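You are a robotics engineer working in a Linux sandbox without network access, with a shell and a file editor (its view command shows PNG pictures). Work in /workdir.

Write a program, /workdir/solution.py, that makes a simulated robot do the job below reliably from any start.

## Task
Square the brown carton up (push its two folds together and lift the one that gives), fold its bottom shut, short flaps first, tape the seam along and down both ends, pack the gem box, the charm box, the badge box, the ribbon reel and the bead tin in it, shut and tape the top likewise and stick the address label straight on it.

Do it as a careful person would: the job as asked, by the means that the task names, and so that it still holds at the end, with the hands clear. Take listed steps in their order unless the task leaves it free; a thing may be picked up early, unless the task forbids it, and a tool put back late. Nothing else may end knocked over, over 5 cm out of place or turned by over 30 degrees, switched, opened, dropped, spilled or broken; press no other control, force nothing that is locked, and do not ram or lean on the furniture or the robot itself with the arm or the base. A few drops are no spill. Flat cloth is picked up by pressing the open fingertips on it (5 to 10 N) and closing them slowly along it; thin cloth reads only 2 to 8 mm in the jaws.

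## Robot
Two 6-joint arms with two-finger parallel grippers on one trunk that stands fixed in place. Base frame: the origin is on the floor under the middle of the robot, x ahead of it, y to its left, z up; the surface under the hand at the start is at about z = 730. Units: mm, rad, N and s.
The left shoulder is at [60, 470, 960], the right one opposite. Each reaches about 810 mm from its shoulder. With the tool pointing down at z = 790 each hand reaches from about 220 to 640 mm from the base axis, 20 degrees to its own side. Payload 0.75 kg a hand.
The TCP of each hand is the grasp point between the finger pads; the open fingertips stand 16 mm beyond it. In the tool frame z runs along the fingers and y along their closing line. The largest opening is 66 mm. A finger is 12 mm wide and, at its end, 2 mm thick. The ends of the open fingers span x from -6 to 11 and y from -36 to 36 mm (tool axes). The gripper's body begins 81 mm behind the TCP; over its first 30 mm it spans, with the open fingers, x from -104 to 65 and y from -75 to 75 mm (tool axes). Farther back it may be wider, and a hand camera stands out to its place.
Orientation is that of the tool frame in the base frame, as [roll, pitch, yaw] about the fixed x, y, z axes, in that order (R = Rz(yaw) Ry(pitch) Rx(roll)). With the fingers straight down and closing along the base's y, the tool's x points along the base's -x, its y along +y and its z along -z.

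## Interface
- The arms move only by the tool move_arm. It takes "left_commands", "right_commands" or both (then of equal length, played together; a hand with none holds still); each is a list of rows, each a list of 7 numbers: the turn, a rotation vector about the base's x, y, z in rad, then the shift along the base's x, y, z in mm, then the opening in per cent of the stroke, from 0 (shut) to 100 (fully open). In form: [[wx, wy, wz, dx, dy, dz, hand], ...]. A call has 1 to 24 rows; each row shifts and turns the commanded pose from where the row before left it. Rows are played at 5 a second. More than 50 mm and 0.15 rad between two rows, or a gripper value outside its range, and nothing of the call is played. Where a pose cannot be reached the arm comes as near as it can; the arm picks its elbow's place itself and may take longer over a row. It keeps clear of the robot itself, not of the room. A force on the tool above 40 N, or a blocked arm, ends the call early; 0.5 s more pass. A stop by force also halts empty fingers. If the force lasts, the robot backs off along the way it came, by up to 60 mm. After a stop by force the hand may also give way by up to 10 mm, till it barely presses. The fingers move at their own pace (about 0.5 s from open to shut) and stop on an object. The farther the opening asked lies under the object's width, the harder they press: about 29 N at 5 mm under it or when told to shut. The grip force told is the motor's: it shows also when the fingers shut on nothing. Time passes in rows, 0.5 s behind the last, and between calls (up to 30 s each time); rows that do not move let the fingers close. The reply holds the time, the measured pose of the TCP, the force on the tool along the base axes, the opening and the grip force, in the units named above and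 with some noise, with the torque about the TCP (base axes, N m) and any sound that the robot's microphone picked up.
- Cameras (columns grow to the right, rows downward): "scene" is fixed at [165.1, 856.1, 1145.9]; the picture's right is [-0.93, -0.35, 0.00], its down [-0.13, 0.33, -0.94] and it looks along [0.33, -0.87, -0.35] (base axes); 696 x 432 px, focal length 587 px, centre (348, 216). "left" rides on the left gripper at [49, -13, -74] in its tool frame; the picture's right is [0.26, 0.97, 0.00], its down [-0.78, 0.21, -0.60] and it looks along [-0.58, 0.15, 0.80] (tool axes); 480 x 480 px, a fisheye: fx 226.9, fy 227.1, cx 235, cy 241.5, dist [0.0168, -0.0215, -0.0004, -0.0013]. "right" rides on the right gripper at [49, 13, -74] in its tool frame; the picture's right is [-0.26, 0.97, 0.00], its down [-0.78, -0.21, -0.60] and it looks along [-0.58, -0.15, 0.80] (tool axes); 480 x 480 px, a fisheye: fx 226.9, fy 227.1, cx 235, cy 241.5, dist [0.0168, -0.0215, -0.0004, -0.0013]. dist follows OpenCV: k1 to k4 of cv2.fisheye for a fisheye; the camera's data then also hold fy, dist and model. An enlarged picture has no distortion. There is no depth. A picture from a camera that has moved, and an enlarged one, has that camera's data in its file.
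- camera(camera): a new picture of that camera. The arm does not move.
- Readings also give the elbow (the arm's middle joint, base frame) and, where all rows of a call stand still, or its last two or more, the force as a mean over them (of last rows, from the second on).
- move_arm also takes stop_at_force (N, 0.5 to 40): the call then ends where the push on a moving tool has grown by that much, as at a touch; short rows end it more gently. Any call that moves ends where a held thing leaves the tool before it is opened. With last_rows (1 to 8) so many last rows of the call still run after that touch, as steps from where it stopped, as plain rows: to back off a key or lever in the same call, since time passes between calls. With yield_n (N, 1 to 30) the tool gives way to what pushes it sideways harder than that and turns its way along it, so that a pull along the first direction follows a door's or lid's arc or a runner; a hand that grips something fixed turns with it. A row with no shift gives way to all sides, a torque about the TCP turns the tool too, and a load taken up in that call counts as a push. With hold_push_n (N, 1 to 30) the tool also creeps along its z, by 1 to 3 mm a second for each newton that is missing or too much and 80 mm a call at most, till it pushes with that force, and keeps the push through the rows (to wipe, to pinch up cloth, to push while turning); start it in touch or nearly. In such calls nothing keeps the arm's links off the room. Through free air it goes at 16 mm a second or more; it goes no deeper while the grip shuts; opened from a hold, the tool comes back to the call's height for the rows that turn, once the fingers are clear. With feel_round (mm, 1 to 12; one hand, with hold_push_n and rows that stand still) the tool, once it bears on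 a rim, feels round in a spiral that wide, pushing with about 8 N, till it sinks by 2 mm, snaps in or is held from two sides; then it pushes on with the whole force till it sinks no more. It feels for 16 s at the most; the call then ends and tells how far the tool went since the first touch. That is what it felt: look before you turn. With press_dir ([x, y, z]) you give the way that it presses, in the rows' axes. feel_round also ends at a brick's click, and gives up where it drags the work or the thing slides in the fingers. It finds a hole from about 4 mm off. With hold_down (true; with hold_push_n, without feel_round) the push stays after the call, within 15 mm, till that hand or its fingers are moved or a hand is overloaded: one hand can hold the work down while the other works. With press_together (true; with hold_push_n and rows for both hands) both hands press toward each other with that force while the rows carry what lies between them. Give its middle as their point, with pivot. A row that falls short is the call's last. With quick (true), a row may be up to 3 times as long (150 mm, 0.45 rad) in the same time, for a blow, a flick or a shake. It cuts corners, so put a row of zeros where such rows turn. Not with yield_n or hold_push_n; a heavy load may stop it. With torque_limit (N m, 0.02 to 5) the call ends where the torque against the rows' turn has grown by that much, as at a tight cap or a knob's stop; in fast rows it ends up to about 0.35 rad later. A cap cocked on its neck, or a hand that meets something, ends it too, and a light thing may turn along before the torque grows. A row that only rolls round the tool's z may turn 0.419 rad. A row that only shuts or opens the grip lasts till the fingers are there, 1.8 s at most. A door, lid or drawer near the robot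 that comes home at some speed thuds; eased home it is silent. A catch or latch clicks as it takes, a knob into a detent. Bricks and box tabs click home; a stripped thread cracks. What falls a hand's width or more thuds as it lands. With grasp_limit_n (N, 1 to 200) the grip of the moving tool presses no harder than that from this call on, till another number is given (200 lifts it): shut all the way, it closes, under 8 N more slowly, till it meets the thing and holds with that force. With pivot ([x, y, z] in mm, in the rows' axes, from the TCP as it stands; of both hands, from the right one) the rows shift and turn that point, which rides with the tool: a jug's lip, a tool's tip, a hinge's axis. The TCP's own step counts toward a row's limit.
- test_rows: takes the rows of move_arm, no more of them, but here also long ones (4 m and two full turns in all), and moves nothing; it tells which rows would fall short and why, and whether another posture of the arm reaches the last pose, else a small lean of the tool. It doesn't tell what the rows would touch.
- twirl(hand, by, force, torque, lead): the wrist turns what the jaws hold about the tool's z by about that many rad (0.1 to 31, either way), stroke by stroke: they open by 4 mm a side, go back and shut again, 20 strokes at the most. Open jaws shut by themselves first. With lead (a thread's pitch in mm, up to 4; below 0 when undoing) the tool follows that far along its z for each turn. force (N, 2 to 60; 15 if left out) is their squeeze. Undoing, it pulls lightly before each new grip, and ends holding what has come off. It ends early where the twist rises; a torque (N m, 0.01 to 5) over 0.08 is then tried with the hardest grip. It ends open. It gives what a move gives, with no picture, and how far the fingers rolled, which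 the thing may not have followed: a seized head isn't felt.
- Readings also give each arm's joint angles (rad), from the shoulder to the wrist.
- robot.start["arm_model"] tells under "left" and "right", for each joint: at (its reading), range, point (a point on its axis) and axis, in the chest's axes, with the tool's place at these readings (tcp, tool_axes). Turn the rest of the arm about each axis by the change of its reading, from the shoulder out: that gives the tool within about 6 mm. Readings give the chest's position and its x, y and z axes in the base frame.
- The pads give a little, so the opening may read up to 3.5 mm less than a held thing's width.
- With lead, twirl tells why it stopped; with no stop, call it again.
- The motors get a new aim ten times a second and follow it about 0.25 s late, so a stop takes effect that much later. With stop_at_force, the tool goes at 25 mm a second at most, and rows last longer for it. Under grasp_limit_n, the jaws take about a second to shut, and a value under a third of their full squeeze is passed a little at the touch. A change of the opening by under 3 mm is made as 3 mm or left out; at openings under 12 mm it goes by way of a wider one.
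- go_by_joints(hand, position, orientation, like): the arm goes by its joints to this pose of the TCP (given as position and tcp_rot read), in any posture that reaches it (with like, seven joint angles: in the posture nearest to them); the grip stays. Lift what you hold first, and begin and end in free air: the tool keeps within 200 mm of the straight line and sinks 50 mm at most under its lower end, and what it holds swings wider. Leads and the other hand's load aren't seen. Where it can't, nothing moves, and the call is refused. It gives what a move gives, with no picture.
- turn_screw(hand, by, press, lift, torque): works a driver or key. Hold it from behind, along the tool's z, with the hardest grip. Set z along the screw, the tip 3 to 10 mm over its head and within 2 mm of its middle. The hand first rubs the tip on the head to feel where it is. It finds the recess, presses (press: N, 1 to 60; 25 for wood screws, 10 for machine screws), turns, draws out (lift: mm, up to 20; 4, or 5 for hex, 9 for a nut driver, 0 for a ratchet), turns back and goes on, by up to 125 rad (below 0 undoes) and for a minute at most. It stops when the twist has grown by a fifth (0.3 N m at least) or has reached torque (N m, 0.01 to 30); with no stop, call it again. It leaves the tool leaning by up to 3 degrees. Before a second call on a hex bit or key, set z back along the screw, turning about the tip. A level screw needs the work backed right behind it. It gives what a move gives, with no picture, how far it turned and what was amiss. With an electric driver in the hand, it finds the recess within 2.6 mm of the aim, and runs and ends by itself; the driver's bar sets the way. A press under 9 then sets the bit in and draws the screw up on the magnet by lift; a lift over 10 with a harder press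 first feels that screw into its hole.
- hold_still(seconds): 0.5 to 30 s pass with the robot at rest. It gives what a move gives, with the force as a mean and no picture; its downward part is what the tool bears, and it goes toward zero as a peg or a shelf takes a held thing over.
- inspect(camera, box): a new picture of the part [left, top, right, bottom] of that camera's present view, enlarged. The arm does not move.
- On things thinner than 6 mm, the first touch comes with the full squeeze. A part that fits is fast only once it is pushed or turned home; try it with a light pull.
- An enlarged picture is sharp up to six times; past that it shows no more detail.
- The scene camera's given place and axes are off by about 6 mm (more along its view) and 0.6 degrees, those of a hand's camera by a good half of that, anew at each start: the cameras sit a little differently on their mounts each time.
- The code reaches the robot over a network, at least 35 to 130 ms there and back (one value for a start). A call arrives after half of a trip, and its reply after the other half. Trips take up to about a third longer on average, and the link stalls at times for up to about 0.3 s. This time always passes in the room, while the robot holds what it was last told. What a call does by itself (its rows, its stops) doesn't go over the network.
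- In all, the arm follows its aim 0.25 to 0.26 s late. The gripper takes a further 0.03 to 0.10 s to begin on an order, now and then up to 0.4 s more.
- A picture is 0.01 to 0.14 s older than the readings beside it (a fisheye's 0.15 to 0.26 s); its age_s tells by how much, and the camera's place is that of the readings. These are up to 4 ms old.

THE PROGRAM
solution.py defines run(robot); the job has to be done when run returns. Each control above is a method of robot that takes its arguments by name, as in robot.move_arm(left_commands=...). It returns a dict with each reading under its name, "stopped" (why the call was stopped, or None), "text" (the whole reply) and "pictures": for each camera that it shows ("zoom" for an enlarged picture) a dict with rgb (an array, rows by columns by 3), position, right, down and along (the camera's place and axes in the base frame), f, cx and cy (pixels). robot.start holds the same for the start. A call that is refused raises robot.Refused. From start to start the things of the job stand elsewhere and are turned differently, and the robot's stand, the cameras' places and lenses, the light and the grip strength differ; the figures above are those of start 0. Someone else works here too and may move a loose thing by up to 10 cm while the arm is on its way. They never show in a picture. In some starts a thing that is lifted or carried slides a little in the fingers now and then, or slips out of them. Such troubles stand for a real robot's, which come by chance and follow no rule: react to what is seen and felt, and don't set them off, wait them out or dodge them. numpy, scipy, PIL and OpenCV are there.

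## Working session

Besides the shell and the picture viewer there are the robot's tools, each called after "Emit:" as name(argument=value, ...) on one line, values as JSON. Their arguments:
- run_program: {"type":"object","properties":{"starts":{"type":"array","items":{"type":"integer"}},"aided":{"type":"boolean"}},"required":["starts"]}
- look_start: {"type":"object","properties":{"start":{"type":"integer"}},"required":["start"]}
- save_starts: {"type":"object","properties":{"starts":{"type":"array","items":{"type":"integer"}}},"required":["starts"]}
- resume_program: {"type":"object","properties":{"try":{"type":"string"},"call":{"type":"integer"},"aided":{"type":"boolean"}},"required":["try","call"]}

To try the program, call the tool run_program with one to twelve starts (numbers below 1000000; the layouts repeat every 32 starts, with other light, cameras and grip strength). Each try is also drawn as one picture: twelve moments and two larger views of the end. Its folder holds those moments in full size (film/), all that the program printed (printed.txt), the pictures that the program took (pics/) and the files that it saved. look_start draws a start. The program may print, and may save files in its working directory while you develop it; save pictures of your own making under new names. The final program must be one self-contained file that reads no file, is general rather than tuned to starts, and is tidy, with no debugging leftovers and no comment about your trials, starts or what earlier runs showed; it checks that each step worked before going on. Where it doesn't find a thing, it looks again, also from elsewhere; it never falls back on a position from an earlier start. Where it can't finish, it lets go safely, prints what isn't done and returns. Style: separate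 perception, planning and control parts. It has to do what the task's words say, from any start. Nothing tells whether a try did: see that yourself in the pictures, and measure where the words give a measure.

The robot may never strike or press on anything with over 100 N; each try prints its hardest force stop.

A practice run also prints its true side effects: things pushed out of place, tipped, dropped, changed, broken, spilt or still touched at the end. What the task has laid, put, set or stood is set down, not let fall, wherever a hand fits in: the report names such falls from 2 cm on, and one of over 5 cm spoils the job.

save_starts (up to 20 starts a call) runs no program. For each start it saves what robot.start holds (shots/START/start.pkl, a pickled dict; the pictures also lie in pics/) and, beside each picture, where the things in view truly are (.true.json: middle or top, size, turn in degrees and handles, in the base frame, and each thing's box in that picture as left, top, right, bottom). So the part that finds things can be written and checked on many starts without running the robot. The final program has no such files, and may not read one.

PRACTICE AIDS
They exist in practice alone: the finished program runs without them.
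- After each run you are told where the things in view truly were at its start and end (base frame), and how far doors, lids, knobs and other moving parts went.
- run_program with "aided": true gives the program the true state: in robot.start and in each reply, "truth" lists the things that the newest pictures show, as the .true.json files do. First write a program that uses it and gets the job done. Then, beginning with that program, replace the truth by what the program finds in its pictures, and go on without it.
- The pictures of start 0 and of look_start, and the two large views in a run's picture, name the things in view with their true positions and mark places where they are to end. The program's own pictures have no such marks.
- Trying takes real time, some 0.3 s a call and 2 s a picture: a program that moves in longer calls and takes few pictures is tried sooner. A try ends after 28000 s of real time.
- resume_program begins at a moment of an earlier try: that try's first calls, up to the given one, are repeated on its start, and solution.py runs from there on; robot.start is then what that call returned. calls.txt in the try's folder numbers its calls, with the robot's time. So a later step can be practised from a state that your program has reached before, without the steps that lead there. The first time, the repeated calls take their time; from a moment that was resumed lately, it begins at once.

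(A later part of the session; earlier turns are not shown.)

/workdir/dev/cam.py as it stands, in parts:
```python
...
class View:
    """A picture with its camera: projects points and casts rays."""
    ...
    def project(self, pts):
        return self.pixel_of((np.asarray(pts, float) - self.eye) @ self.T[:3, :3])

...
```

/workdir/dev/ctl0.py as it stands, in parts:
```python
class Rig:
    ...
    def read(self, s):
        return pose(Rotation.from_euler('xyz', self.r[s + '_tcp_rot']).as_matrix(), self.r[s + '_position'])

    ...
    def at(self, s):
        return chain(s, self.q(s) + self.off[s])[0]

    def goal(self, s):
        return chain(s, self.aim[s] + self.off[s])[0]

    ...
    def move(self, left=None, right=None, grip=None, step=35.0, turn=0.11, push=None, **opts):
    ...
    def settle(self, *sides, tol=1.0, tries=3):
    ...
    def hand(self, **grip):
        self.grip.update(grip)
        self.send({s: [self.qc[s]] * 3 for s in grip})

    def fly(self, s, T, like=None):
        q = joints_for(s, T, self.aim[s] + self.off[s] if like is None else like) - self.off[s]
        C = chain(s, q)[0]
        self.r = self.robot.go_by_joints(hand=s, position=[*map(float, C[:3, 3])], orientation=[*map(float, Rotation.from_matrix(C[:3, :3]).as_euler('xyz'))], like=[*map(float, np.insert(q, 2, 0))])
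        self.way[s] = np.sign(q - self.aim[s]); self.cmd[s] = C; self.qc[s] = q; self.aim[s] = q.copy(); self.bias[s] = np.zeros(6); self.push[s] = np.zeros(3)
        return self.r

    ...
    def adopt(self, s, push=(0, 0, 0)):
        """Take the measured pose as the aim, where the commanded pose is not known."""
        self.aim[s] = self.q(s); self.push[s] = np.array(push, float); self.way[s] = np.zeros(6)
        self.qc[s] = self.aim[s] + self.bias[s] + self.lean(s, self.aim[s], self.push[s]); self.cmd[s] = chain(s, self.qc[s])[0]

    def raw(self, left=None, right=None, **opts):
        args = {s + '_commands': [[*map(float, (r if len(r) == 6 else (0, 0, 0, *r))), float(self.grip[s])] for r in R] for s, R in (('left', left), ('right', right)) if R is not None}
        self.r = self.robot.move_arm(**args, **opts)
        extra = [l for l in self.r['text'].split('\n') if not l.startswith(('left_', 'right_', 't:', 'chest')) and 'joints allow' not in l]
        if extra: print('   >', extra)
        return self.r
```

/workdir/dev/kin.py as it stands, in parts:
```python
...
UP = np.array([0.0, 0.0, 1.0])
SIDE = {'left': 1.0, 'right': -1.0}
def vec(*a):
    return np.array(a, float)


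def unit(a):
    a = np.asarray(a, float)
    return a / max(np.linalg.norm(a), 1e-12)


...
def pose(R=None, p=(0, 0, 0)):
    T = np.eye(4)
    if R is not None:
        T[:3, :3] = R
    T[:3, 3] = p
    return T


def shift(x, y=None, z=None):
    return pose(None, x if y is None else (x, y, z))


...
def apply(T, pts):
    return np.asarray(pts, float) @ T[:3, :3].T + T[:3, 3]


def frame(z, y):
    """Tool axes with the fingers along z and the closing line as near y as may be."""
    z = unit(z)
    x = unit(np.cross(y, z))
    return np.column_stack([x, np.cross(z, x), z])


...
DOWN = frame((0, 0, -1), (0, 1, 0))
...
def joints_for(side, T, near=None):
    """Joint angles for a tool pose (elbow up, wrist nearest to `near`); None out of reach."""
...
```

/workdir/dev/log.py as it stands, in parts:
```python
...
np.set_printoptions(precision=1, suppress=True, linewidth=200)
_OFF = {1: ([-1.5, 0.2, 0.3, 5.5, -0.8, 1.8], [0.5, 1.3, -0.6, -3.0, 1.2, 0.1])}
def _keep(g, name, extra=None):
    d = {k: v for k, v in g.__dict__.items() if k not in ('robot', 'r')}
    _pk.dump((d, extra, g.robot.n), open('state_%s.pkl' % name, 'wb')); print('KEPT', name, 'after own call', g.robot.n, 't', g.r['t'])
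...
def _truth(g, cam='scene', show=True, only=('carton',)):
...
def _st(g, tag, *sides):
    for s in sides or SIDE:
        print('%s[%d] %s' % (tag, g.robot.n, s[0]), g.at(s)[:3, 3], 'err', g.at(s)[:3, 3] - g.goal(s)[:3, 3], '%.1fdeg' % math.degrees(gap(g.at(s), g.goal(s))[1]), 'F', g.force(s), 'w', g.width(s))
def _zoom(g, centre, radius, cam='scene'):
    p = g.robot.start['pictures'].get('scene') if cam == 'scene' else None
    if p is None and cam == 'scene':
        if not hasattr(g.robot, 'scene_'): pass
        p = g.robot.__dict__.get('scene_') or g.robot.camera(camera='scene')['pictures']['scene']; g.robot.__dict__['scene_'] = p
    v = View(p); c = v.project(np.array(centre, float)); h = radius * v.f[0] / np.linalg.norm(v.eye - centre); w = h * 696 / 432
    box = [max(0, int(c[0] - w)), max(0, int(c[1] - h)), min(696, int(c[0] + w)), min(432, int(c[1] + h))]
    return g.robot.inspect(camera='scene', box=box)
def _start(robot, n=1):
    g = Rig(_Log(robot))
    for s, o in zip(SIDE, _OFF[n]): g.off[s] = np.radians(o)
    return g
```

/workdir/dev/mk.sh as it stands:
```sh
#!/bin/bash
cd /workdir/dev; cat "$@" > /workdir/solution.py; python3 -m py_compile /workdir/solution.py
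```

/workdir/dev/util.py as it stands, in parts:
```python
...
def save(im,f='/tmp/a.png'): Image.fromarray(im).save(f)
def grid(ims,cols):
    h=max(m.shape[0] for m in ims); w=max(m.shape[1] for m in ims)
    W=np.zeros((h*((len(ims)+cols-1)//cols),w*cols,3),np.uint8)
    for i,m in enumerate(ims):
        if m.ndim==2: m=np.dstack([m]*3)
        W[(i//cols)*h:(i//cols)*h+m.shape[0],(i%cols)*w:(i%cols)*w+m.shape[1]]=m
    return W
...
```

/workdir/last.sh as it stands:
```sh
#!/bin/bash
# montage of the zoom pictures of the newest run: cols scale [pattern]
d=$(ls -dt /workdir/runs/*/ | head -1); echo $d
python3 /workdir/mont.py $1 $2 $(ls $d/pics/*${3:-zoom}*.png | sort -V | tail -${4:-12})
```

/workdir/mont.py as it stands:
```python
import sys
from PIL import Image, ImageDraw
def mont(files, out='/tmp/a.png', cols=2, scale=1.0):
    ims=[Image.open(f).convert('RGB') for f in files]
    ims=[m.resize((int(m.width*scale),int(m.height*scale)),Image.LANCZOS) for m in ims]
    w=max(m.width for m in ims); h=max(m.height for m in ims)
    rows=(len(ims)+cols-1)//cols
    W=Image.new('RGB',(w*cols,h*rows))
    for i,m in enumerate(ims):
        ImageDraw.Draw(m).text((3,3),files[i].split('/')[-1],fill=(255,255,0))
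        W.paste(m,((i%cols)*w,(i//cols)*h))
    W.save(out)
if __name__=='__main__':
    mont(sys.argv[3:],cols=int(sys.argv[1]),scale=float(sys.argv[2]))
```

Emit:
run_program(starts=[1], aided=true)

```text
start 1: the program crashed; ended at 20 s after 18 calls; force stops 0; side effects: oc carton right is still touched; oc carton left is still touched; picture: runs/012_start1/film.png
truly, at the start (base frame, mm): brown carton middle [460.0, 80.0, 732.0], turned -90.0 degrees; gem box middle [380.0, 421.0, 744.0], turned -55.0 degrees; brown carton inside top [420.0, 80.0, 808.0], turned -90.0 degrees; charm box middle [486.0, 463.0, 745.0], turned 130.0 degrees; badge box middle [359.0, 238.0, 742.0], turned -20.0 degrees; ribbon reel middle [455.0, 284.0, 744.0], turned 162.0 degrees; bead tin middle [622.0, 427.0, 743.0], turned 68.0 degrees; address label middle [515.0, -440.0, 805.0], turned -90.0 degrees; brown carton back bottom flap middle [376.0, -70.0, 741.0], turned to 0.0 degrees (shut 90.0, open 0.0); brown carton back wall middle [460.0, -70.0, 741.0], turned to 178.0 degrees (shut 90.0, open 0.0); brown carton front bottom flap middle [376.0, 80.0, 732.0], turned to 0.0 degrees (shut 90.0, open 0.0); brown carton left bottom flap middle [380.0, 115.0, 738.0], turned to 0.0 degrees (shut 90.0, open 0.0); brown carton left wall middle [460.0, 115.0, 738.0], turned to 2.0 degrees (shut 90.0, open 0.0); brown carton back top flap middle [544.0, -70.0, 741.0], turned to 0.0 degrees (shut 90.0, open 0.0); brown carton front top flap middle [544.0, 80.0, 732.0], turned to 0.0 degrees (shut 90.0, open 0.0); brown carton left top flap middle [540.0, 115.0, 738.0], turned to 0.0 degrees (shut 90.0, open 0.0)
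truly, at the end (base frame, mm): brown carton middle [491.0, 106.0, 796.0], turned -82.0 degrees; gem box middle [380.0, 421.0, 744.0], turned -55.0 degrees; brown carton inside top [446.0, 144.0, 858.0], turned -82.0 degrees; charm box middle [486.0, 463.0, 745.0], turned 130.0 degrees; badge box middle [359.0, 238.0, 742.0], turned -20.0 degrees; ribbon reel middle [455.0, 284.0, 744.0], turned 162.0 degrees; bead tin middle [622.0, 427.0, 743.0], turned 68.0 degrees; address label middle [515.0, -440.0, 805.0], turned -90.0 degrees; brown carton left wall middle [487.0, 137.0, 780.0], turned to 2.0 degrees (shut 90.0, open 0.0); brown carton right wall middle [512.0, -42.0, 906.0], turned to 2.0 degrees (shut 90.0, open 0.0); brown carton left top flap middle [566.0, 149.0, 780.0], turned to 0.0 degrees (shut 90.0, open 0.0); brown carton left bottom flap middle [408.0, 126.0, 780.0], turned to 0.0 degrees (shut 90.0, open 0.0); brown carton right bottom flap middle [433.0, -53.0, 906.0], turned to -0.0 degrees (shut 90.0, open 0.0); brown carton right top flap middle [591.0, -30.0, 906.0], turned to -0.0 degrees (shut 90.0, open 0.0); brown carton back wall middle [508.0, -10.0, 891.0], turned to 178.0 degrees (shut 90.0, open 0.0); brown carton front top flap middle [574.0, 117.0, 796.0], turned to 0.0 degrees (shut 90.0, open 0.0)
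truly, parts that move: brown carton back bottom flap turns from 90 (shut) to 0 (open) degrees: 0 at the start, 0 to 0 on the way, 0 at the end; brown carton back wall turns from 90 (shut) to 0 (open) degrees: 178 at the start, 178 to 178 on the way, 178 at the end; brown carton front bottom flap turns from 90 (shut) to 0 (open) degrees: 0 at the start, 0 to 0 on the way, 0 at the end; brown carton left bottom flap turns from 90 (shut) to 0 (open) degrees: 0 at the start, 0 to 0 on the way, 0 at the end; brown carton left wall turns from 90 (shut) to 0 (open) degrees: 2 at the start, 2 to 2 on the way, 2 at the end; brown carton back top flap turns from 90 (shut) to 0 (open) degrees: 0 at the start, 0 to 0 on the way, 0 at the end; brown carton front top flap turns from 90 (shut) to 0 (open) degrees: 0 at the start, 0 to 0 on the way, 0 at the end; brown carton left top flap turns from 90 (shut) to 0 (open) degrees: 0 at the start, 0 to 0 on the way, 0 at the end
.6  2.6  4.8] w 40.0
down[4] r [ 460.9 -202.   746. ] err [0.9 1.4 3. ] 0.3deg F [-6.8 -1.5  6.3] w 39.6
in[5] l [463.  204.9 740.4] err [ 3.   6.6 -1.1] 0.6deg F [-10.2   7.4   6.4] w 40.3
in[5] r [ 460.7 -195.   740.3] err [ 0.7 -6.6 -2.7] 0.9deg F [-8.7 -8.9  3.4] w 40.0
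p16[6] l [479.2 202.8 740.1] err [19.2  4.5 -1.5] 2.9deg F [-10.3  20.7  10.1] w 40.3
p16[6] r [ 469.1 -197.1  742.7] err [ 9.1 -8.8 -0.3] 4.0deg F [ -5.  -16.9  -3.8] w 40.0
  truth[7]: brown carton [475.  80. 733.] yaw -91.0 tilt 1; LW=2 LTF=0 BW=178 LBF=0 BBF=0 BTF=0 FTF=0
p6[8] l [479.4 202.7 740.1] err [19.4  4.5 -1.4] 2.8deg F [ 2.5 12.4  6.5] w 40.0
p6[8] r [ 471.4 -196.   770.9] err [11.4 -7.6 27.9] 4.5deg F [ -0.2 -14.   -6.9] w 40.0
  truth[9]: brown carton [476.  81. 741.] yaw -91.0 tilt 5; LW=2 LTF=0 BW=178 LBF=0 BBF=0 BTF=0 FTF=0
p2[10] l [478.8 203.5 740.1] err [18.8  5.2 -1.5] 2.8deg F [7.  6.7 4.7] w 39.6
p2[10] r [ 476.9 -191.8  800.3] err [16.9 -3.4 57.3] 4.8deg F [ -0.6 -15.8  -4.9] w 40.0
  truth[11]: brown carton [478.  82. 750.] yaw -90.0 tilt 9; LW=2 LTF=0 LBF=0 BW=178 BBF=0 FTF=0 BTF=0
arc60[13] l [479.2 206.5 740.1] err [ 0.4  3.1 -0. ] 0.6deg F [7.  8.2 5.2] w 40.1
arc60[13] r [ 505.  -132.7  943.9] err [ 28.1 -15.9  23.7] 4.5deg F [ -9.2 -27.7  10.3] w 40.0
  truth[14]: brown carton [486. 102. 792.] yaw -85.0 tilt 34; LW=2 LTF=0 LBF=0 BW=178 FTF=0 FBF=0 BBF=0 BTF=0
STOP stopped in row 4 (right hand): the arm was blocked (hand on something outside); the commanded pose is now the measured one []
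arc90[16] l [480.2 208.8 740.3] err [0. 0. 0.] 0.0deg F [-0.3  1.   1.8] w 39.6
arc90[16] r [ 519.9 -124.8  953.7] err [0. 0. 0.] 0.0deg F [16.1  9.9  3.1] w 40.0
  truth[17]: brown carton [491. 106. 796.] yaw -82.0 tilt 36; LW=2 LTF=0 LBF=0 BW=178 FTF=0 FBF=0 BBF=0 BTF=0
Traceback (most recent call last):
  File "solution.py", line 404, in run
    g.move([TL]*7,[shift(arc(a)-arc(a0)-(0,0,(a-a0)/12))@T0 for a in A]); _st(g,'arc%d'%a2); _truth(g)
    ~~~~~~^^^^^^^^^^^^^^^^^^^^^^^^^^^^^^^^^^^^^^^^^^^^^^^^^^^^^^^^^^^^^^
  File "solution.py", line 273, in move
    if nq is None: raise RuntimeError('out of reach %s %s' % (s, T[:3, 3]))
                   ^^^^^^^^^^^^^^^^^^^^^^^^^^^^^^^^^^^^^^^^^^^^^^^^^^^^^^^^
RuntimeError: out of reach right [476.9 -26.9 936.5]
```

```bash
cd /workdir; ./last.sh 3 0.6; head -9 $(ls -dt runs/*/ | head -1)printed.txt
```

```text
/workdir/runs/012_start1/
down[4] l [459.4 218.7 740.5] err [-0.6  2.4 -1. ] 0.7deg F [-6.6  2.6  4.8] w 40.0
down[4] r [ 460.9 -202.   746. ] err [0.9 1.4 3. ] 0.3deg F [-6.8 -1.5  6.3] w 39.6
in[5] l [463.  204.9 740.4] err [ 3.   6.6 -1.1] 0.6deg F [-10.2   7.4   6.4] w 40.3
in[5] r [ 460.7 -195.   740.3] err [ 0.7 -6.6 -2.7] 0.9deg F [-8.7 -8.9  3.4] w 40.0
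p16[6] l [479.2 202.8 740.1] err [19.2  4.5 -1.5] 2.9deg F [-10.3  20.7  10.1] w 40.3
p16[6] r [ 469.1 -197.1  742.7] err [ 9.1 -8.8 -0.3] 4.0deg F [ -5.  -16.9  -3.8] w 40.0
  truth[7]: brown carton [475.  80. 733.] yaw -91.0 tilt 1; LW=2 LTF=0 BW=178 LBF=0 BBF=0 BTF=0 FTF=0
p6[8] l [479.4 202.7 740.1] err [19.4  4.5 -1.4] 2.8deg F [ 2.5 12.4  6.5] w 40.0
p6[8] r [ 471.4 -196.   770.9] err [11.4 -7.6 27.9] 4.5deg F [ -0.2 -14.   -6.9] w 40.0
```

View /tmp/a.png

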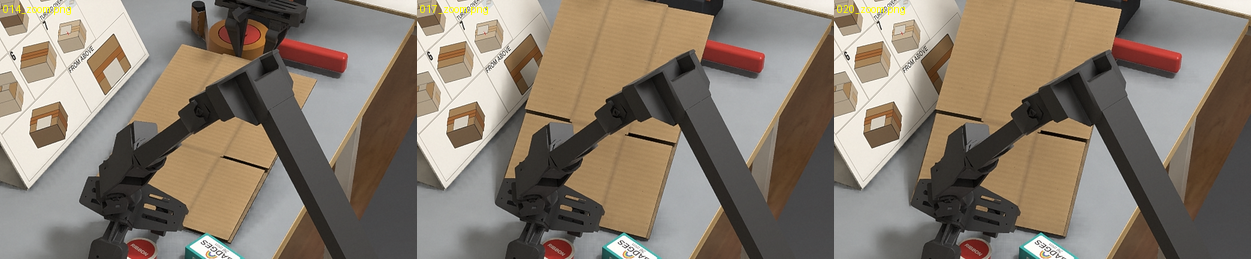

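```bash
cd /workdir/dev; sed -i 's/^_OFF = {1:/_OFF = {0: ([-0.8,-0.5,0.1,1.1,0.5,0.7],[-0.1,0.1,-0.5,1.2,-1.2,-3.1]), 1:/' log.py; cat > e4.py <<'E'

def run(robot):
    g=_start(robot,0); out=[]
    eye=robot.start['pictures']['scene']['position']
    c=vec(470,150,1030); d=unit(c-eye); z=unit(-UP-(-UP@d)*d); side=np.cross(d,z)
    g.fly('right',pose(DOWN,(350,-400,1000)))
    for y,grip in ((d,0),(-side,0),(-side,100)):
        T=pose(frame(z,y),c+z*70)
        q=joints_for('left',T); print(q)
        g.fly('left',T); g.hand(left=grip); g.settle('left')
        r=_zoom(g,c,110); out.append((r['pictures']['zoom'],g.at('left')))
        r=_zoom(g,c+z*50,45); out.append((r['pictures']['zoom'],g.at('left')))
    _pk.dump(out,open('hand.pkl','wb'))
E
./mk.sh kin.py cam.py ctl0.py log.py e4.py
```

```text
(no output)
```

Emit:
run_program(starts=[0])

```text
start 0: the program ran to its end; ended at 24 s after 22 calls; force stops 0; side effects: none; picture: runs/013_start0/film.png
truly, at the start (base frame, mm): brown carton middle [394.0, 4.0, 732.0], turned -70.0 degrees; gem box middle [522.0, 226.0, 744.0], turned -125.0 degrees; brown carton inside top [357.0, -10.0, 808.0], turned -70.0 degrees; charm box middle [405.0, 206.0, 745.0], turned -165.0 degrees; badge box middle [530.0, 390.0, 742.0], turned 77.0 degrees; ribbon reel middle [418.0, 303.0, 744.0], turned 28.0 degrees; bead tin middle [630.0, 352.0, 743.0], turned -41.0 degrees; address label middle [528.0, -499.0, 805.0], turned -85.0 degrees; brown carton back bottom flap middle [366.0, -166.0, 741.0], turned to 0.0 degrees (shut 90.0, open 0.0); brown carton front bottom flap middle [315.0, -25.0, 732.0], turned to 0.0 degrees (shut 90.0, open 0.0); brown carton left bottom flap middle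 [307.0, 10.0, 738.0], turned to 0.0 degrees (shut 90.0, open 0.0); brown carton back wall middle [445.0, -138.0, 741.0], turned to 178.0 degrees (shut 90.0, open 0.0); brown carton left wall middle [383.0, 37.0, 738.0], turned to 2.0 degrees (shut 90.0, open 0.0); brown carton back top flap middle [524.0, -110.0, 741.0], turned to 0.0 degrees (shut 90.0, open 0.0); brown carton front top flap middle [473.0, 32.0, 732.0], turned to 0.0 degrees (shut 90.0, open 0.0); brown carton left top flap middle [458.0, 63.0, 738.0], turned to 0.0 degrees (shut 90.0, open 0.0)
truly, at the end (base frame, mm): brown carton middle [394.0, 4.0, 732.0], turned -70.0 degrees; gem box middle [522.0, 226.0, 744.0], turned -125.0 degrees; brown carton inside top [357.0, -10.0, 808.0], turned -70.0 degrees; charm box middle [405.0, 206.0, 745.0], turned -165.0 degrees; badge box middle [530.0, 390.0, 742.0], turned 77.0 degrees; ribbon reel middle [418.0, 303.0, 744.0], turned 28.0 degrees; bead tin middle [630.0, 352.0, 743.0], turned -41.0 degrees; address label middle [528.0, -499.0, 805.0], turned -85.0 degrees; brown carton left top flap middle [458.0, 63.0, 738.0], turned to 0.0 degrees (shut 90.0, open 0.0); brown carton front top flap middle [473.0, 32.0, 732.0], turned to 0.0 degrees (shut 90.0, open 0.0); brown carton left wall middle [383.0, 37.0, 738.0], turned to 2.0 degrees (shut 90.0, open 0.0); brown carton left bottom flap middle [307.0, 10.0, 738.0], turned to 0.0 degrees (shut 90.0, open 0.0); red tape gun middle [499.0, -331.0, 759.0], turned 2.0 degrees; brown carton front bottom flap middle [315.0, -25.0, 732.0], turned to 0.0 degrees (shut 90.0, open 0.0); label feeder middle [554.0, -497.0, 767.0], turned -85.0 degrees; carton leaflet middle [730.0, 11.0, 863.0], turned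 -99.0 degrees
truly, parts that move: brown carton back bottom flap turns from 90 (shut) to 0 (open) degrees: 0 at the start, 0 to 0 on the way, 0 at the end; brown carton front bottom flap turns from 90 (shut) to 0 (open) degrees: 0 at the start, 0 to 0 on the way, 0 at the end; brown carton left bottom flap turns from 90 (shut) to 0 (open) degrees: 0 at the start, 0 to 0 on the way, 0 at the end; brown carton back wall turns from 90 (shut) to 0 (open) degrees: 178 at the start, 178 to 178 on the way, 178 at the end; brown carton left wall turns from 90 (shut) to 0 (open) degrees: 2 at the start, 2 to 2 on the way, 2 at the end; brown carton back top flap turns from 90 (shut) to 0 (open) degrees: 0 at the start, 0 to 0 on the way, 0 at the end; brown carton front top flap turns from 90 (shut) to 0 (open) degrees: 0 at the start, 0 to 0 on the way, 0 at the end; brown carton left top flap turns from 90 (shut) to 0 (open) degrees: 0 at the start, 0 to 0 on the way, 0 at the end
[ 0.7  0.7  0.9 -0.1  1.7 -2.1]
[ 0.7  0.7  0.9 -0.1  1.7  2.7]
[ 0.7  0.7  0.9 -0.1  1.7  2.7]
```

```bash
cd /workdir/dev; cat > t7.py <<'E'
from util import *
d=sorted(glob.glob('/workdir/runs/*_start0'))[-1]
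out=pickle.load(open(d+'/hand.pkl','rb')); ims=[]
for k,(pic,H) in enumerate(out):
    v=View(pic); big=k%2==0; s=2.0 if big else 5; half=120 if big else 48
    A,Z=np.meshgrid(np.arange(-half,half,1/s),np.arange(35-(210 if big else 90),35,1/s))
    P=np.dstack([A,0*A,Z]) if k<2 else np.dstack([0*A,A,Z])
    px=v.project(apply(H,P)).astype(np.float32); im=cv2.remap(v.rgb,px[...,0],px[...,1],cv2.INTER_CUBIC)
    im=(255*(im/255.)**0.55).astype(np.uint8); st=20 if big else 10
    for a in range(-120,121,st):
        x=int((a+half)*s); im[::3,max(0,min(x,im.shape[1]-1))]=(255,0,0) if a==0 else (0,160,255); cv2.putText(im,str(a),(x,10),0,0.3,(0,0,0))
    for z in range(-200,35,st):
        y=int((z-Z[0,0])*s)
        if 0<=y<im.shape[0]: im[y,::3]=(255,0,0) if z==0 else (0,160,255); cv2.putText(im,str(z),(0,y),0,0.3,(0,0,0))
    ims.append(im)
save(grid(ims[0::2]+ims[1::2],3))
E
python3 t7.py
```

```text
(no output)
```

View /tmp/a.png

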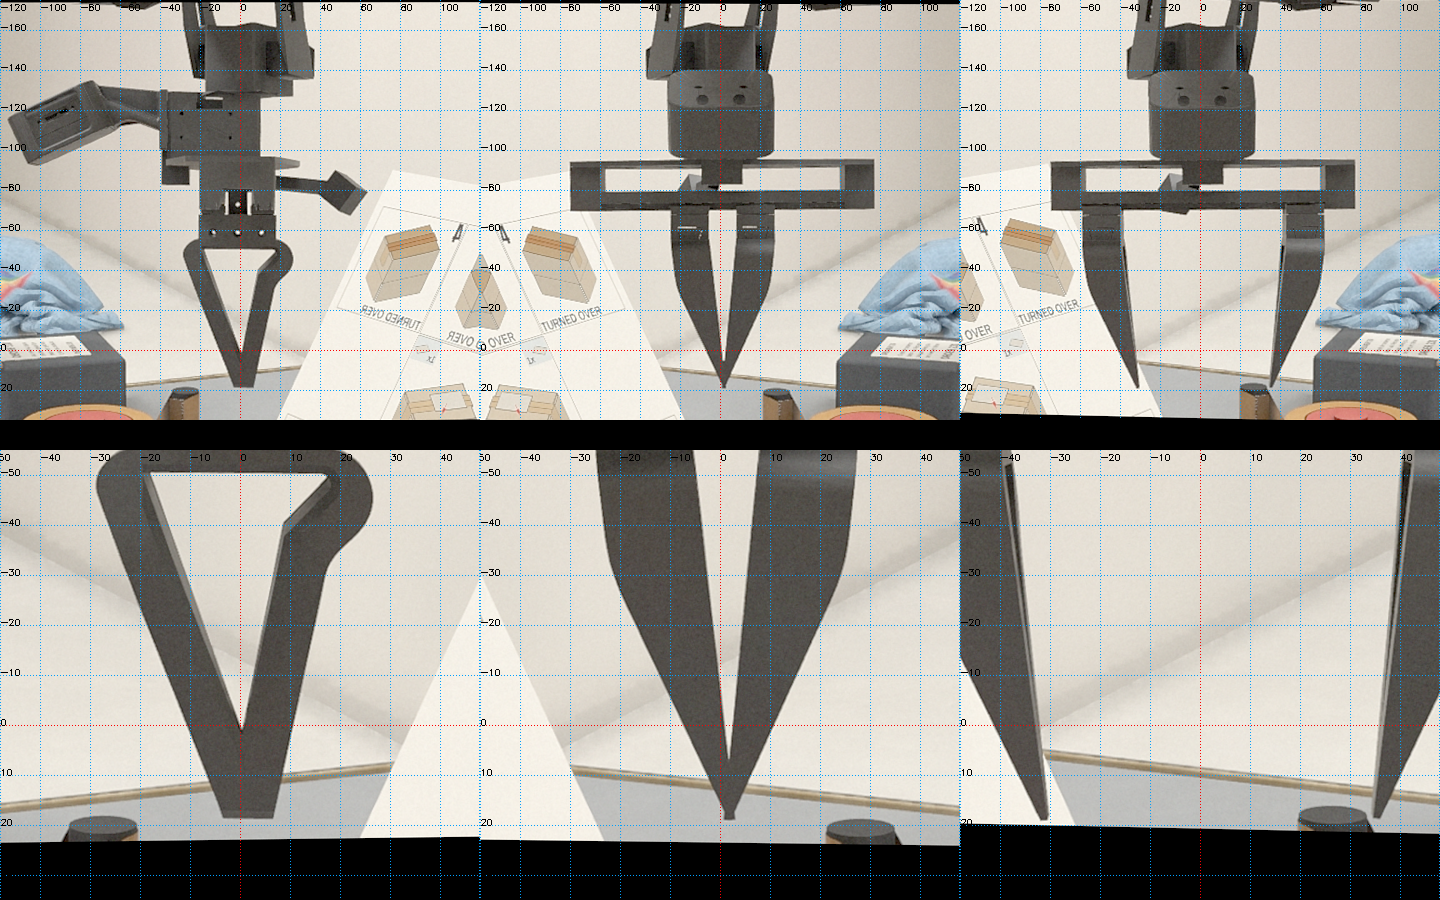

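```bash
cd /workdir/dev
cat > e3.py <<'E'

def tipat(R,tip,local=(0,0,16)): return pose(R,np.array(tip)-R@np.array(local))
def run(robot):
    g=_start(robot)
    s,c=math.sin,math.cos; rad=math.radians
    L=lambda y,z,t=12: tipat(frame((0,-s(rad(t)),-c(rad(t))),(-1,0,0)),(455,y,z),(7,0,16))
    R=lambda y,z,t=0: tipat(frame((0,s(rad(t)),-c(rad(t))),(1,0,0)),(455,y,z),(7,0,16))
    g.fly('left',L(202,860)); g.fly('right',R(-192,860))
    zl,zr=725,729
    g.move(L(202,750),R(-192,750),grip={'left':60,'right':60})
    g.move(L(202,zl),R(-192,zr),step=10); _st(g,'down')
    g.move(L(184,zl),R(-176,zr),step=4); _st(g,'in')
    Z=(0,0,0)
    g.raw([Z]*6,[(0,0,2.5)]*6,hold_push_n=6,press_together=True); _st(g,'p6'); _truth(g)
    for f in (9,12,15,18,22,26):
        g.raw([Z]*8,[Z]*8,hold_push_n=f,press_together=True); _st(g,'p%d'%f); T=_truth(g)
        if T['brown carton left wall']['now']>3.5: break
    else: return
    g.raw([Z]*8,[(0,0.5,3)]*8,hold_push_n=f,press_together=True); _st(g,'p'); _truth(g)
    g.raw([Z]*8,[(0,1,3)]*8,hold_push_n=2,press_together=True); _st(g,'p2'); T=_truth(g)
    _zoom(g,(460,50,780),200)
    g.adopt('left'); g.adopt('right')
    a0=T['brown carton left wall']['now']; pr=apply(g.goal('right'),(7,0,16)); pl=apply(g.goal('left'),(-4,0,16))
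    arc=lambda a: vec(0,-150*c(rad(a)),150*s(rad(a)))
    for a1,a2 in ((a0,60),(60,90),(90,100)):
        A=np.linspace(a1,a2,8)[1:]
        g.move([tipat(L(0,0,12+28*min(1,(a-a0)/50))[:3,:3],pl,(-4,0,16)) for a in A],[R(*(pr+arc(a)-arc(a0)-(0,0,(a-a0)/12))[1:],(a-a0)/3) for a in A]); _st(g,'arc%d'%a2); _truth(g)
        _zoom(g,(460,50,780),200)
    _keep(g,'squared')
    g.move(right=shift(0,-60,20)@g.goal('right'),step=10); _truth(g)
    g.robot.hold_still(seconds=10); _truth(g)
    _zoom(g,(460,50,780),200)
E
./mk.sh kin.py cam.py ctl0.py log.py e3.py
```

```text
(no output)
```

Emit:
run_program(starts=[1], aided=true)

```text
start 1: the program ran to its end; ended at 24 s after 19 calls; force stops 1, the hardest at 40 N; side effects: oc carton is still touched; oc carton back is still touched; oc carton left is still touched; picture: runs/014_start1/film.png
truly, at the start (base frame, mm): brown carton middle [460.0, 80.0, 732.0], turned -90.0 degrees; gem box middle [380.0, 421.0, 744.0], turned -55.0 degrees; brown carton inside top [420.0, 80.0, 808.0], turned -90.0 degrees; charm box middle [486.0, 463.0, 745.0], turned 130.0 degrees; badge box middle [359.0, 238.0, 742.0], turned -20.0 degrees; ribbon reel middle [455.0, 284.0, 744.0], turned 162.0 degrees; bead tin middle [622.0, 427.0, 743.0], turned 68.0 degrees; address label middle [515.0, -440.0, 805.0], turned -90.0 degrees; brown carton back bottom flap middle [376.0, -70.0, 741.0], turned to 0.0 degrees (shut 90.0, open 0.0); brown carton back wall middle [460.0, -70.0, 741.0], turned to 178.0 degrees (shut 90.0, open 0.0); brown carton front bottom flap middle [376.0, 80.0, 732.0], turned to 0.0 degrees (shut 90.0, open 0.0); brown carton left bottom flap middle [380.0, 115.0, 738.0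], turned to 0.0 degrees (shut 90.0, open 0.0); brown carton left wall middle [460.0, 115.0, 738.0], turned to 2.0 degrees (shut 90.0, open 0.0); brown carton back top flap middle [544.0, -70.0, 741.0], turned to 0.0 degrees (shut 90.0, open 0.0); brown carton front top flap middle [544.0, 80.0, 732.0], turned to 0.0 degrees (shut 90.0, open 0.0); brown carton left top flap middle [540.0, 115.0, 738.0], turned to 0.0 degrees (shut 90.0, open 0.0)
truly, at the end (base frame, mm): brown carton middle [482.0, -9.0, 732.0], turned -91.0 degrees; gem box middle [380.0, 421.0, 744.0], turned -55.0 degrees; brown carton inside top [442.0, -8.0, 809.0], turned -91.0 degrees; charm box middle [486.0, 463.0, 745.0], turned 130.0 degrees; badge box middle [359.0, 238.0, 742.0], turned -20.0 degrees; ribbon reel middle [455.0, 284.0, 744.0], turned 162.0 degrees; bead tin middle [622.0, 427.0, 743.0], turned 68.0 degrees; address label middle [515.0, -440.0, 805.0], turned -90.0 degrees; brown carton left wall middle [482.0, 26.0, 738.0], turned to 2.0 degrees (shut 90.0, open 0.0); brown carton front top flap middle [565.0, -11.0, 732.0], turned to 0.0 degrees (shut 90.0, open 0.0); brown carton front bottom flap middle [398.0, -7.0, 732.0], turned to 0.1 degrees (shut 90.0, open 0.0); brown carton back wall middle [478.0, -159.0, 741.0], turned to 178.0 degrees (shut 90.0, open 0.0); brown carton left top flap middle [562.0, 24.0, 738.0], turned to 0.0 degrees (shut 90.0, open 0.0); brown carton left bottom flap middle [403.0, 28.0, 738.0], turned to 0.0 degrees (shut 90.0, open 0.0); brown carton back top flap middle [562.0, -161.0, 741.0], turned to 0.0 degrees (shut 90.0, open 0.0); brown carton back bottom flap middle [394.0, -157.0, 741.0], turned to 0.0 degrees (shut 90.0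, open 0.0)
truly, parts that move: brown carton back bottom flap turns from 90 (shut) to 0 (open) degrees: 0 at the start, 0 to 0 on the way, 0 at the end; brown carton back wall turns from 90 (shut) to 0 (open) degrees: 178 at the start, 178 to 178 on the way, 178 at the end; brown carton front bottom flap turns from 90 (shut) to 0 (open) degrees: 0 at the start, 0 to 0.1 on the way, 0.1 at the end; brown carton left bottom flap turns from 90 (shut) to 0 (open) degrees: 0 at the start, 0 to 0 on the way, 0 at the end; brown carton left wall turns from 90 (shut) to 0 (open) degrees: 2 at the start, 2 to 2 on the way, 2 at the end; brown carton back top flap turns from 90 (shut) to 0 (open) degrees: 0 at the start, 0 to 0 on the way, 0 at the end; brown carton front top flap turns from 90 (shut) to 0 (open) degrees: 0 at the start, 0 to 0 on the way, 0 at the end; brown carton left top flap turns from 90 (shut) to 0 (open) degrees: 0 at the start, 0 to 0 on the way, 0 at the end
 F [-8.6 -4.2  3.6] w 40.0
in[5] l [460.9 207.8 741.6] err [ 5.9 13.6  2.4] 1.4deg F [-11.5  12.2  10.7] w 39.3
in[5] r [ 454.7 -186.5  743.7] err [-0.3 -3.5 -1.3] 0.5deg F [-8.6 -8.8  4.7] w 40.0
p6[6] l [462.9 206.5 741.9] err [ 7.9 12.3  2.7] 1.6deg F [-10.9  14.9  11.8] w 39.1
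p6[6] r [ 454.3 -187.5  747.9] err [-0.7 -4.5  2.9] 1.8deg F [-3.  -6.4 -3.5] w 40.0
  truth[7]: brown carton [458.  88. 733.] yaw -90.0 tilt 1; LW=2 LTF=0 BW=178 LBF=0 BBF=0 FTF=0 BTF=0
p9[8] l [463.4 206.2 741.8] err [ 8.4 12.   2.6] 2.0deg F [-16.1  20.1  15.1] w 38.2
p9[8] r [ 459.7 -187.3  753.2] err [ 4.7 -4.3  8.2] 2.0deg F [ -9.3 -13.7   2. ] w 40.0
  truth[9]: brown carton [461.  89. 734.] yaw -89.0 tilt 1; LW=2 LTF=0 BW=178 LBF=0 BBF=0 FTF=0 BTF=0
p12[10] l [464.2 206.  741.7] err [ 9.2 11.8  2.5] 2.4deg F [-19.1  23.5  18.6] w 37.7
p12[10] r [ 461.3 -187.5  752.5] err [ 6.3 -4.5  7.5] 2.2deg F [-10.7 -16.7   3.3] w 40.0
  truth[11]: brown carton [462.  89. 734.] yaw -89.0 tilt 1; LW=2 LTF=0 BW=178 LBF=0 BBF=0 FTF=0 BTF=0
   > ['stops so far: 1, the hardest at 40 N', 'stopped in row 7 (left hand): the force on the tool passed its limit at 40 N (the readings are from after the stop); the commanded pose is now the measured one']
p15[12] l [463.3 205.6 742.4] err [ 8.3 11.4  3.2] 3.1deg F [-5.1  2.1  1.8] w 39.8
p15[12] r [ 463.5 -188.2  750.7] err [ 8.5 -5.2  5.7] 2.6deg F [ 1.3  0.  -0.5] w 40.0
  truth[13]: brown carton [462.  88. 732.] yaw -88.0 tilt 0; LW=2 LTF=0 BW=178 LBF=0 BBF=0 FTF=0 BTF=0
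   > ['stops so far: 1, the hardest at 40 N']
p18[14] l [469.2 168.5 744.4] err [ 14.2 -25.7   5.2] 3.1deg F [-9.3 10.5  4. ] w 40.0
p18[14] r [ 467.  -146.2  751.5] err [12.  36.8  6.5] 3.0deg F [-8.3 -9.4  5. ] w 40.0
  truth[15]: brown carton [467.  51. 733.] yaw -89.0 tilt 1; BW=178 LW=2 BBF=0 BTF=0 LTF=0 LBF=0 FTF=0
   > ['stops so far: 1, the hardest at 40 N']
p22[16] l [477.1 137.2 742.4] err [ 22.1 -57.    3.2] 4.3deg F [-11.2  19.1   3.8] w 40.0
p22[16] r [ 475.  -106.1  751.6] err [20.  76.9  6.6] 3.8deg F [-10.2 -14.5   9.3] w 40.0
  truth[17]: brown carton [473.  18. 732.] yaw -89.0 tilt 0; BW=178 LW=2 BTF=0 BBF=0 LTF=0 LBF=0 FTF=0 FBF=0
   > ['stops so far: 1, the hardest at 40 N']
p26[18] l [488.1 108.1 741.6] err [ 33.1 -86.    2.4] 6.0deg F [-19.   30.1   8.7] w 38.9
p26[18] r [482.3 -64.4 751.3] err [ 27.3 118.6   6.3] 4.7deg F [-12.2 -19.3  10.2] w 40.0
  truth[19]: brown carton [482.  -9. 732.] yaw -91.0 tilt 0; LW=2 FTF=0 FBF=0 BW=178 LTF=0 LBF=0 BTF=0 BBF=0
```

```bash
cd /workdir; ./last.sh 3 0.6; head -12 $(ls -dt runs/*/ | head -1)printed.txt
```

```text
/workdir/runs/014_start1/
down[4] l [453.2 212.7 741.8] err [-1.8  0.5  2.6] 0.4deg F [-9.6  6.8 11.8] w 38.9
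down[4] r [ 452.6 -201.1  743.2] err [-2.4 -2.1 -1.8] 0.8deg F [-8.6 -4.2  3.6] w 40.0
in[5] l [460.9 207.8 741.6] err [ 5.9 13.6  2.4] 1.4deg F [-11.5  12.2  10.7] w 39.3
in[5] r [ 454.7 -186.5  743.7] err [-0.3 -3.5 -1.3] 0.5deg F [-8.6 -8.8  4.7] w 40.0
p6[6] l [462.9 206.5 741.9] err [ 7.9 12.3  2.7] 1.6deg F [-10.9  14.9  11.8] w 39.1
p6[6] r [ 454.3 -187.5  747.9] err [-0.7 -4.5  2.9] 1.8deg F [-3.  -6.4 -3.5] w 40.0
  truth[7]: brown carton [458.  88. 733.] yaw -90.0 tilt 1; LW=2 LTF=0 BW=178 LBF=0 BBF=0 FTF=0 BTF=0
p9[8] l [463.4 206.2 741.8] err [ 8.4 12.   2.6] 2.0deg F [-16.1  20.1  15.1] w 38.2
p9[8] r [ 459.7 -187.3  753.2] err [ 4.7 -4.3  8.2] 2.0deg F [ -9.3 -13.7   2. ] w 40.0
  truth[9]: brown carton [461.  89. 734.] yaw -89.0 tilt 1; LW=2 LTF=0 BW=178 LBF=0 BBF=0 FTF=0 BTF=0
p12[10] l [464.2 206.  741.7] err [ 9.2 11.8  2.5] 2.4deg F [-19.1  23.5  18.6] w 37.7
p12[10] r [ 461.3 -187.5  752.5] err [ 6.3 -4.5  7.5] 2.2deg F [-10.7 -16.7   3.3] w 40.0ls: cannot access '/workdir/runs/014_start1//pics/*zoom*.png': No such file or directory
Traceback (most recent call last):
  File "/workdir/mont.py", line 14, in <module>
    mont(sys.argv[3:],cols=int(sys.argv[1]),scale=float(sys.argv[2]))
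    ~~~~^^^^^^^^^^^^^^^^^^^^^^^^^^^^^^^^^^^^^^^^^^^^^^^^^^^^^^^^^^^^^
  File "/workdir/mont.py", line 6, in mont
    w=max(m.width for m in ims); h=max(m.height for m in ims)
ValueError: max() iterable argument is empty
```

View /tmp/a.png

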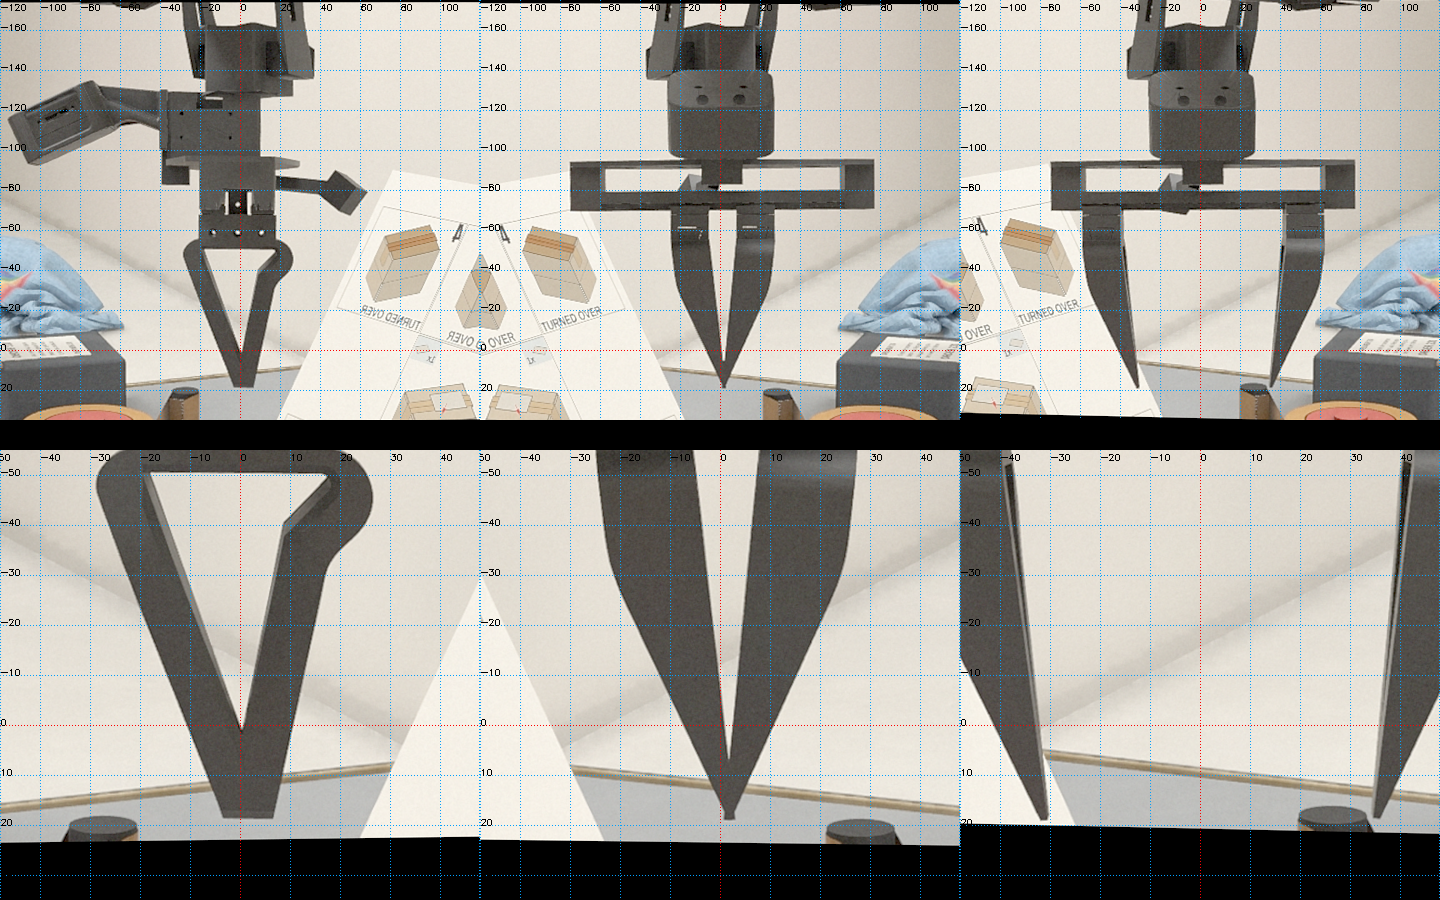

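```bash
cd /workdir/dev; sed -i 's|^d=|rm -f /tmp/a.png; d=|' ../last.sh; python3 - <<'E'
s=open('e3.py').read()
a=s.index("    L=lambda"); b=s.index("    for f in (9")
s=s[:a]+'''    L=lambda y,z,t=19: tipat(frame((0,-s(rad(t)),-c(rad(t))),(-1,0,0)),(455,y,z),(7,0,16))
    R=lambda y,z,t=25: tipat(frame((0,s(rad(t)),-c(rad(t))),(1,0,0)),(455,y,z),(7,0,16))
    g.fly('left',L(202,860)); g.fly('right',R(-192,860))
    g.move(L(202,750),R(-192,750),grip={'left':60,'right':60})
    g.move(L(202,725),R(-192,725),step=10); _st(g,'touch')
    zl,zr=[apply(g.at(k),(-4,0,16))[2] for k in SIDE]; print(zl,zr)
    zl+=4.0; zr+=8.7
    g.move(L(202,zl),R(-192,zr)); g.settle('right'); _st(g,'down')
    g.move(L(186,zl),R(-178,zr),step=4); _st(g,'in'); print([apply(g.at(k),(7,0,16)) for k in SIDE])
    Z=(0,0,0)
    g.raw([Z]*6,[(0,0,3)]*6,hold_push_n=6,press_together=True); _st(g,'p6'); _truth(g)
'''+s[b:]
s=s.replace("(9,12,15,18,22,26)","(8,10,12,15,18)").replace("12+28*min","19+21*min").replace("(a-a0)/3)","25)")
open('e3.py','w').write(s)
E
./mk.sh kin.py cam.py ctl0.py log.py e3.py
```

```text
(no output)
```

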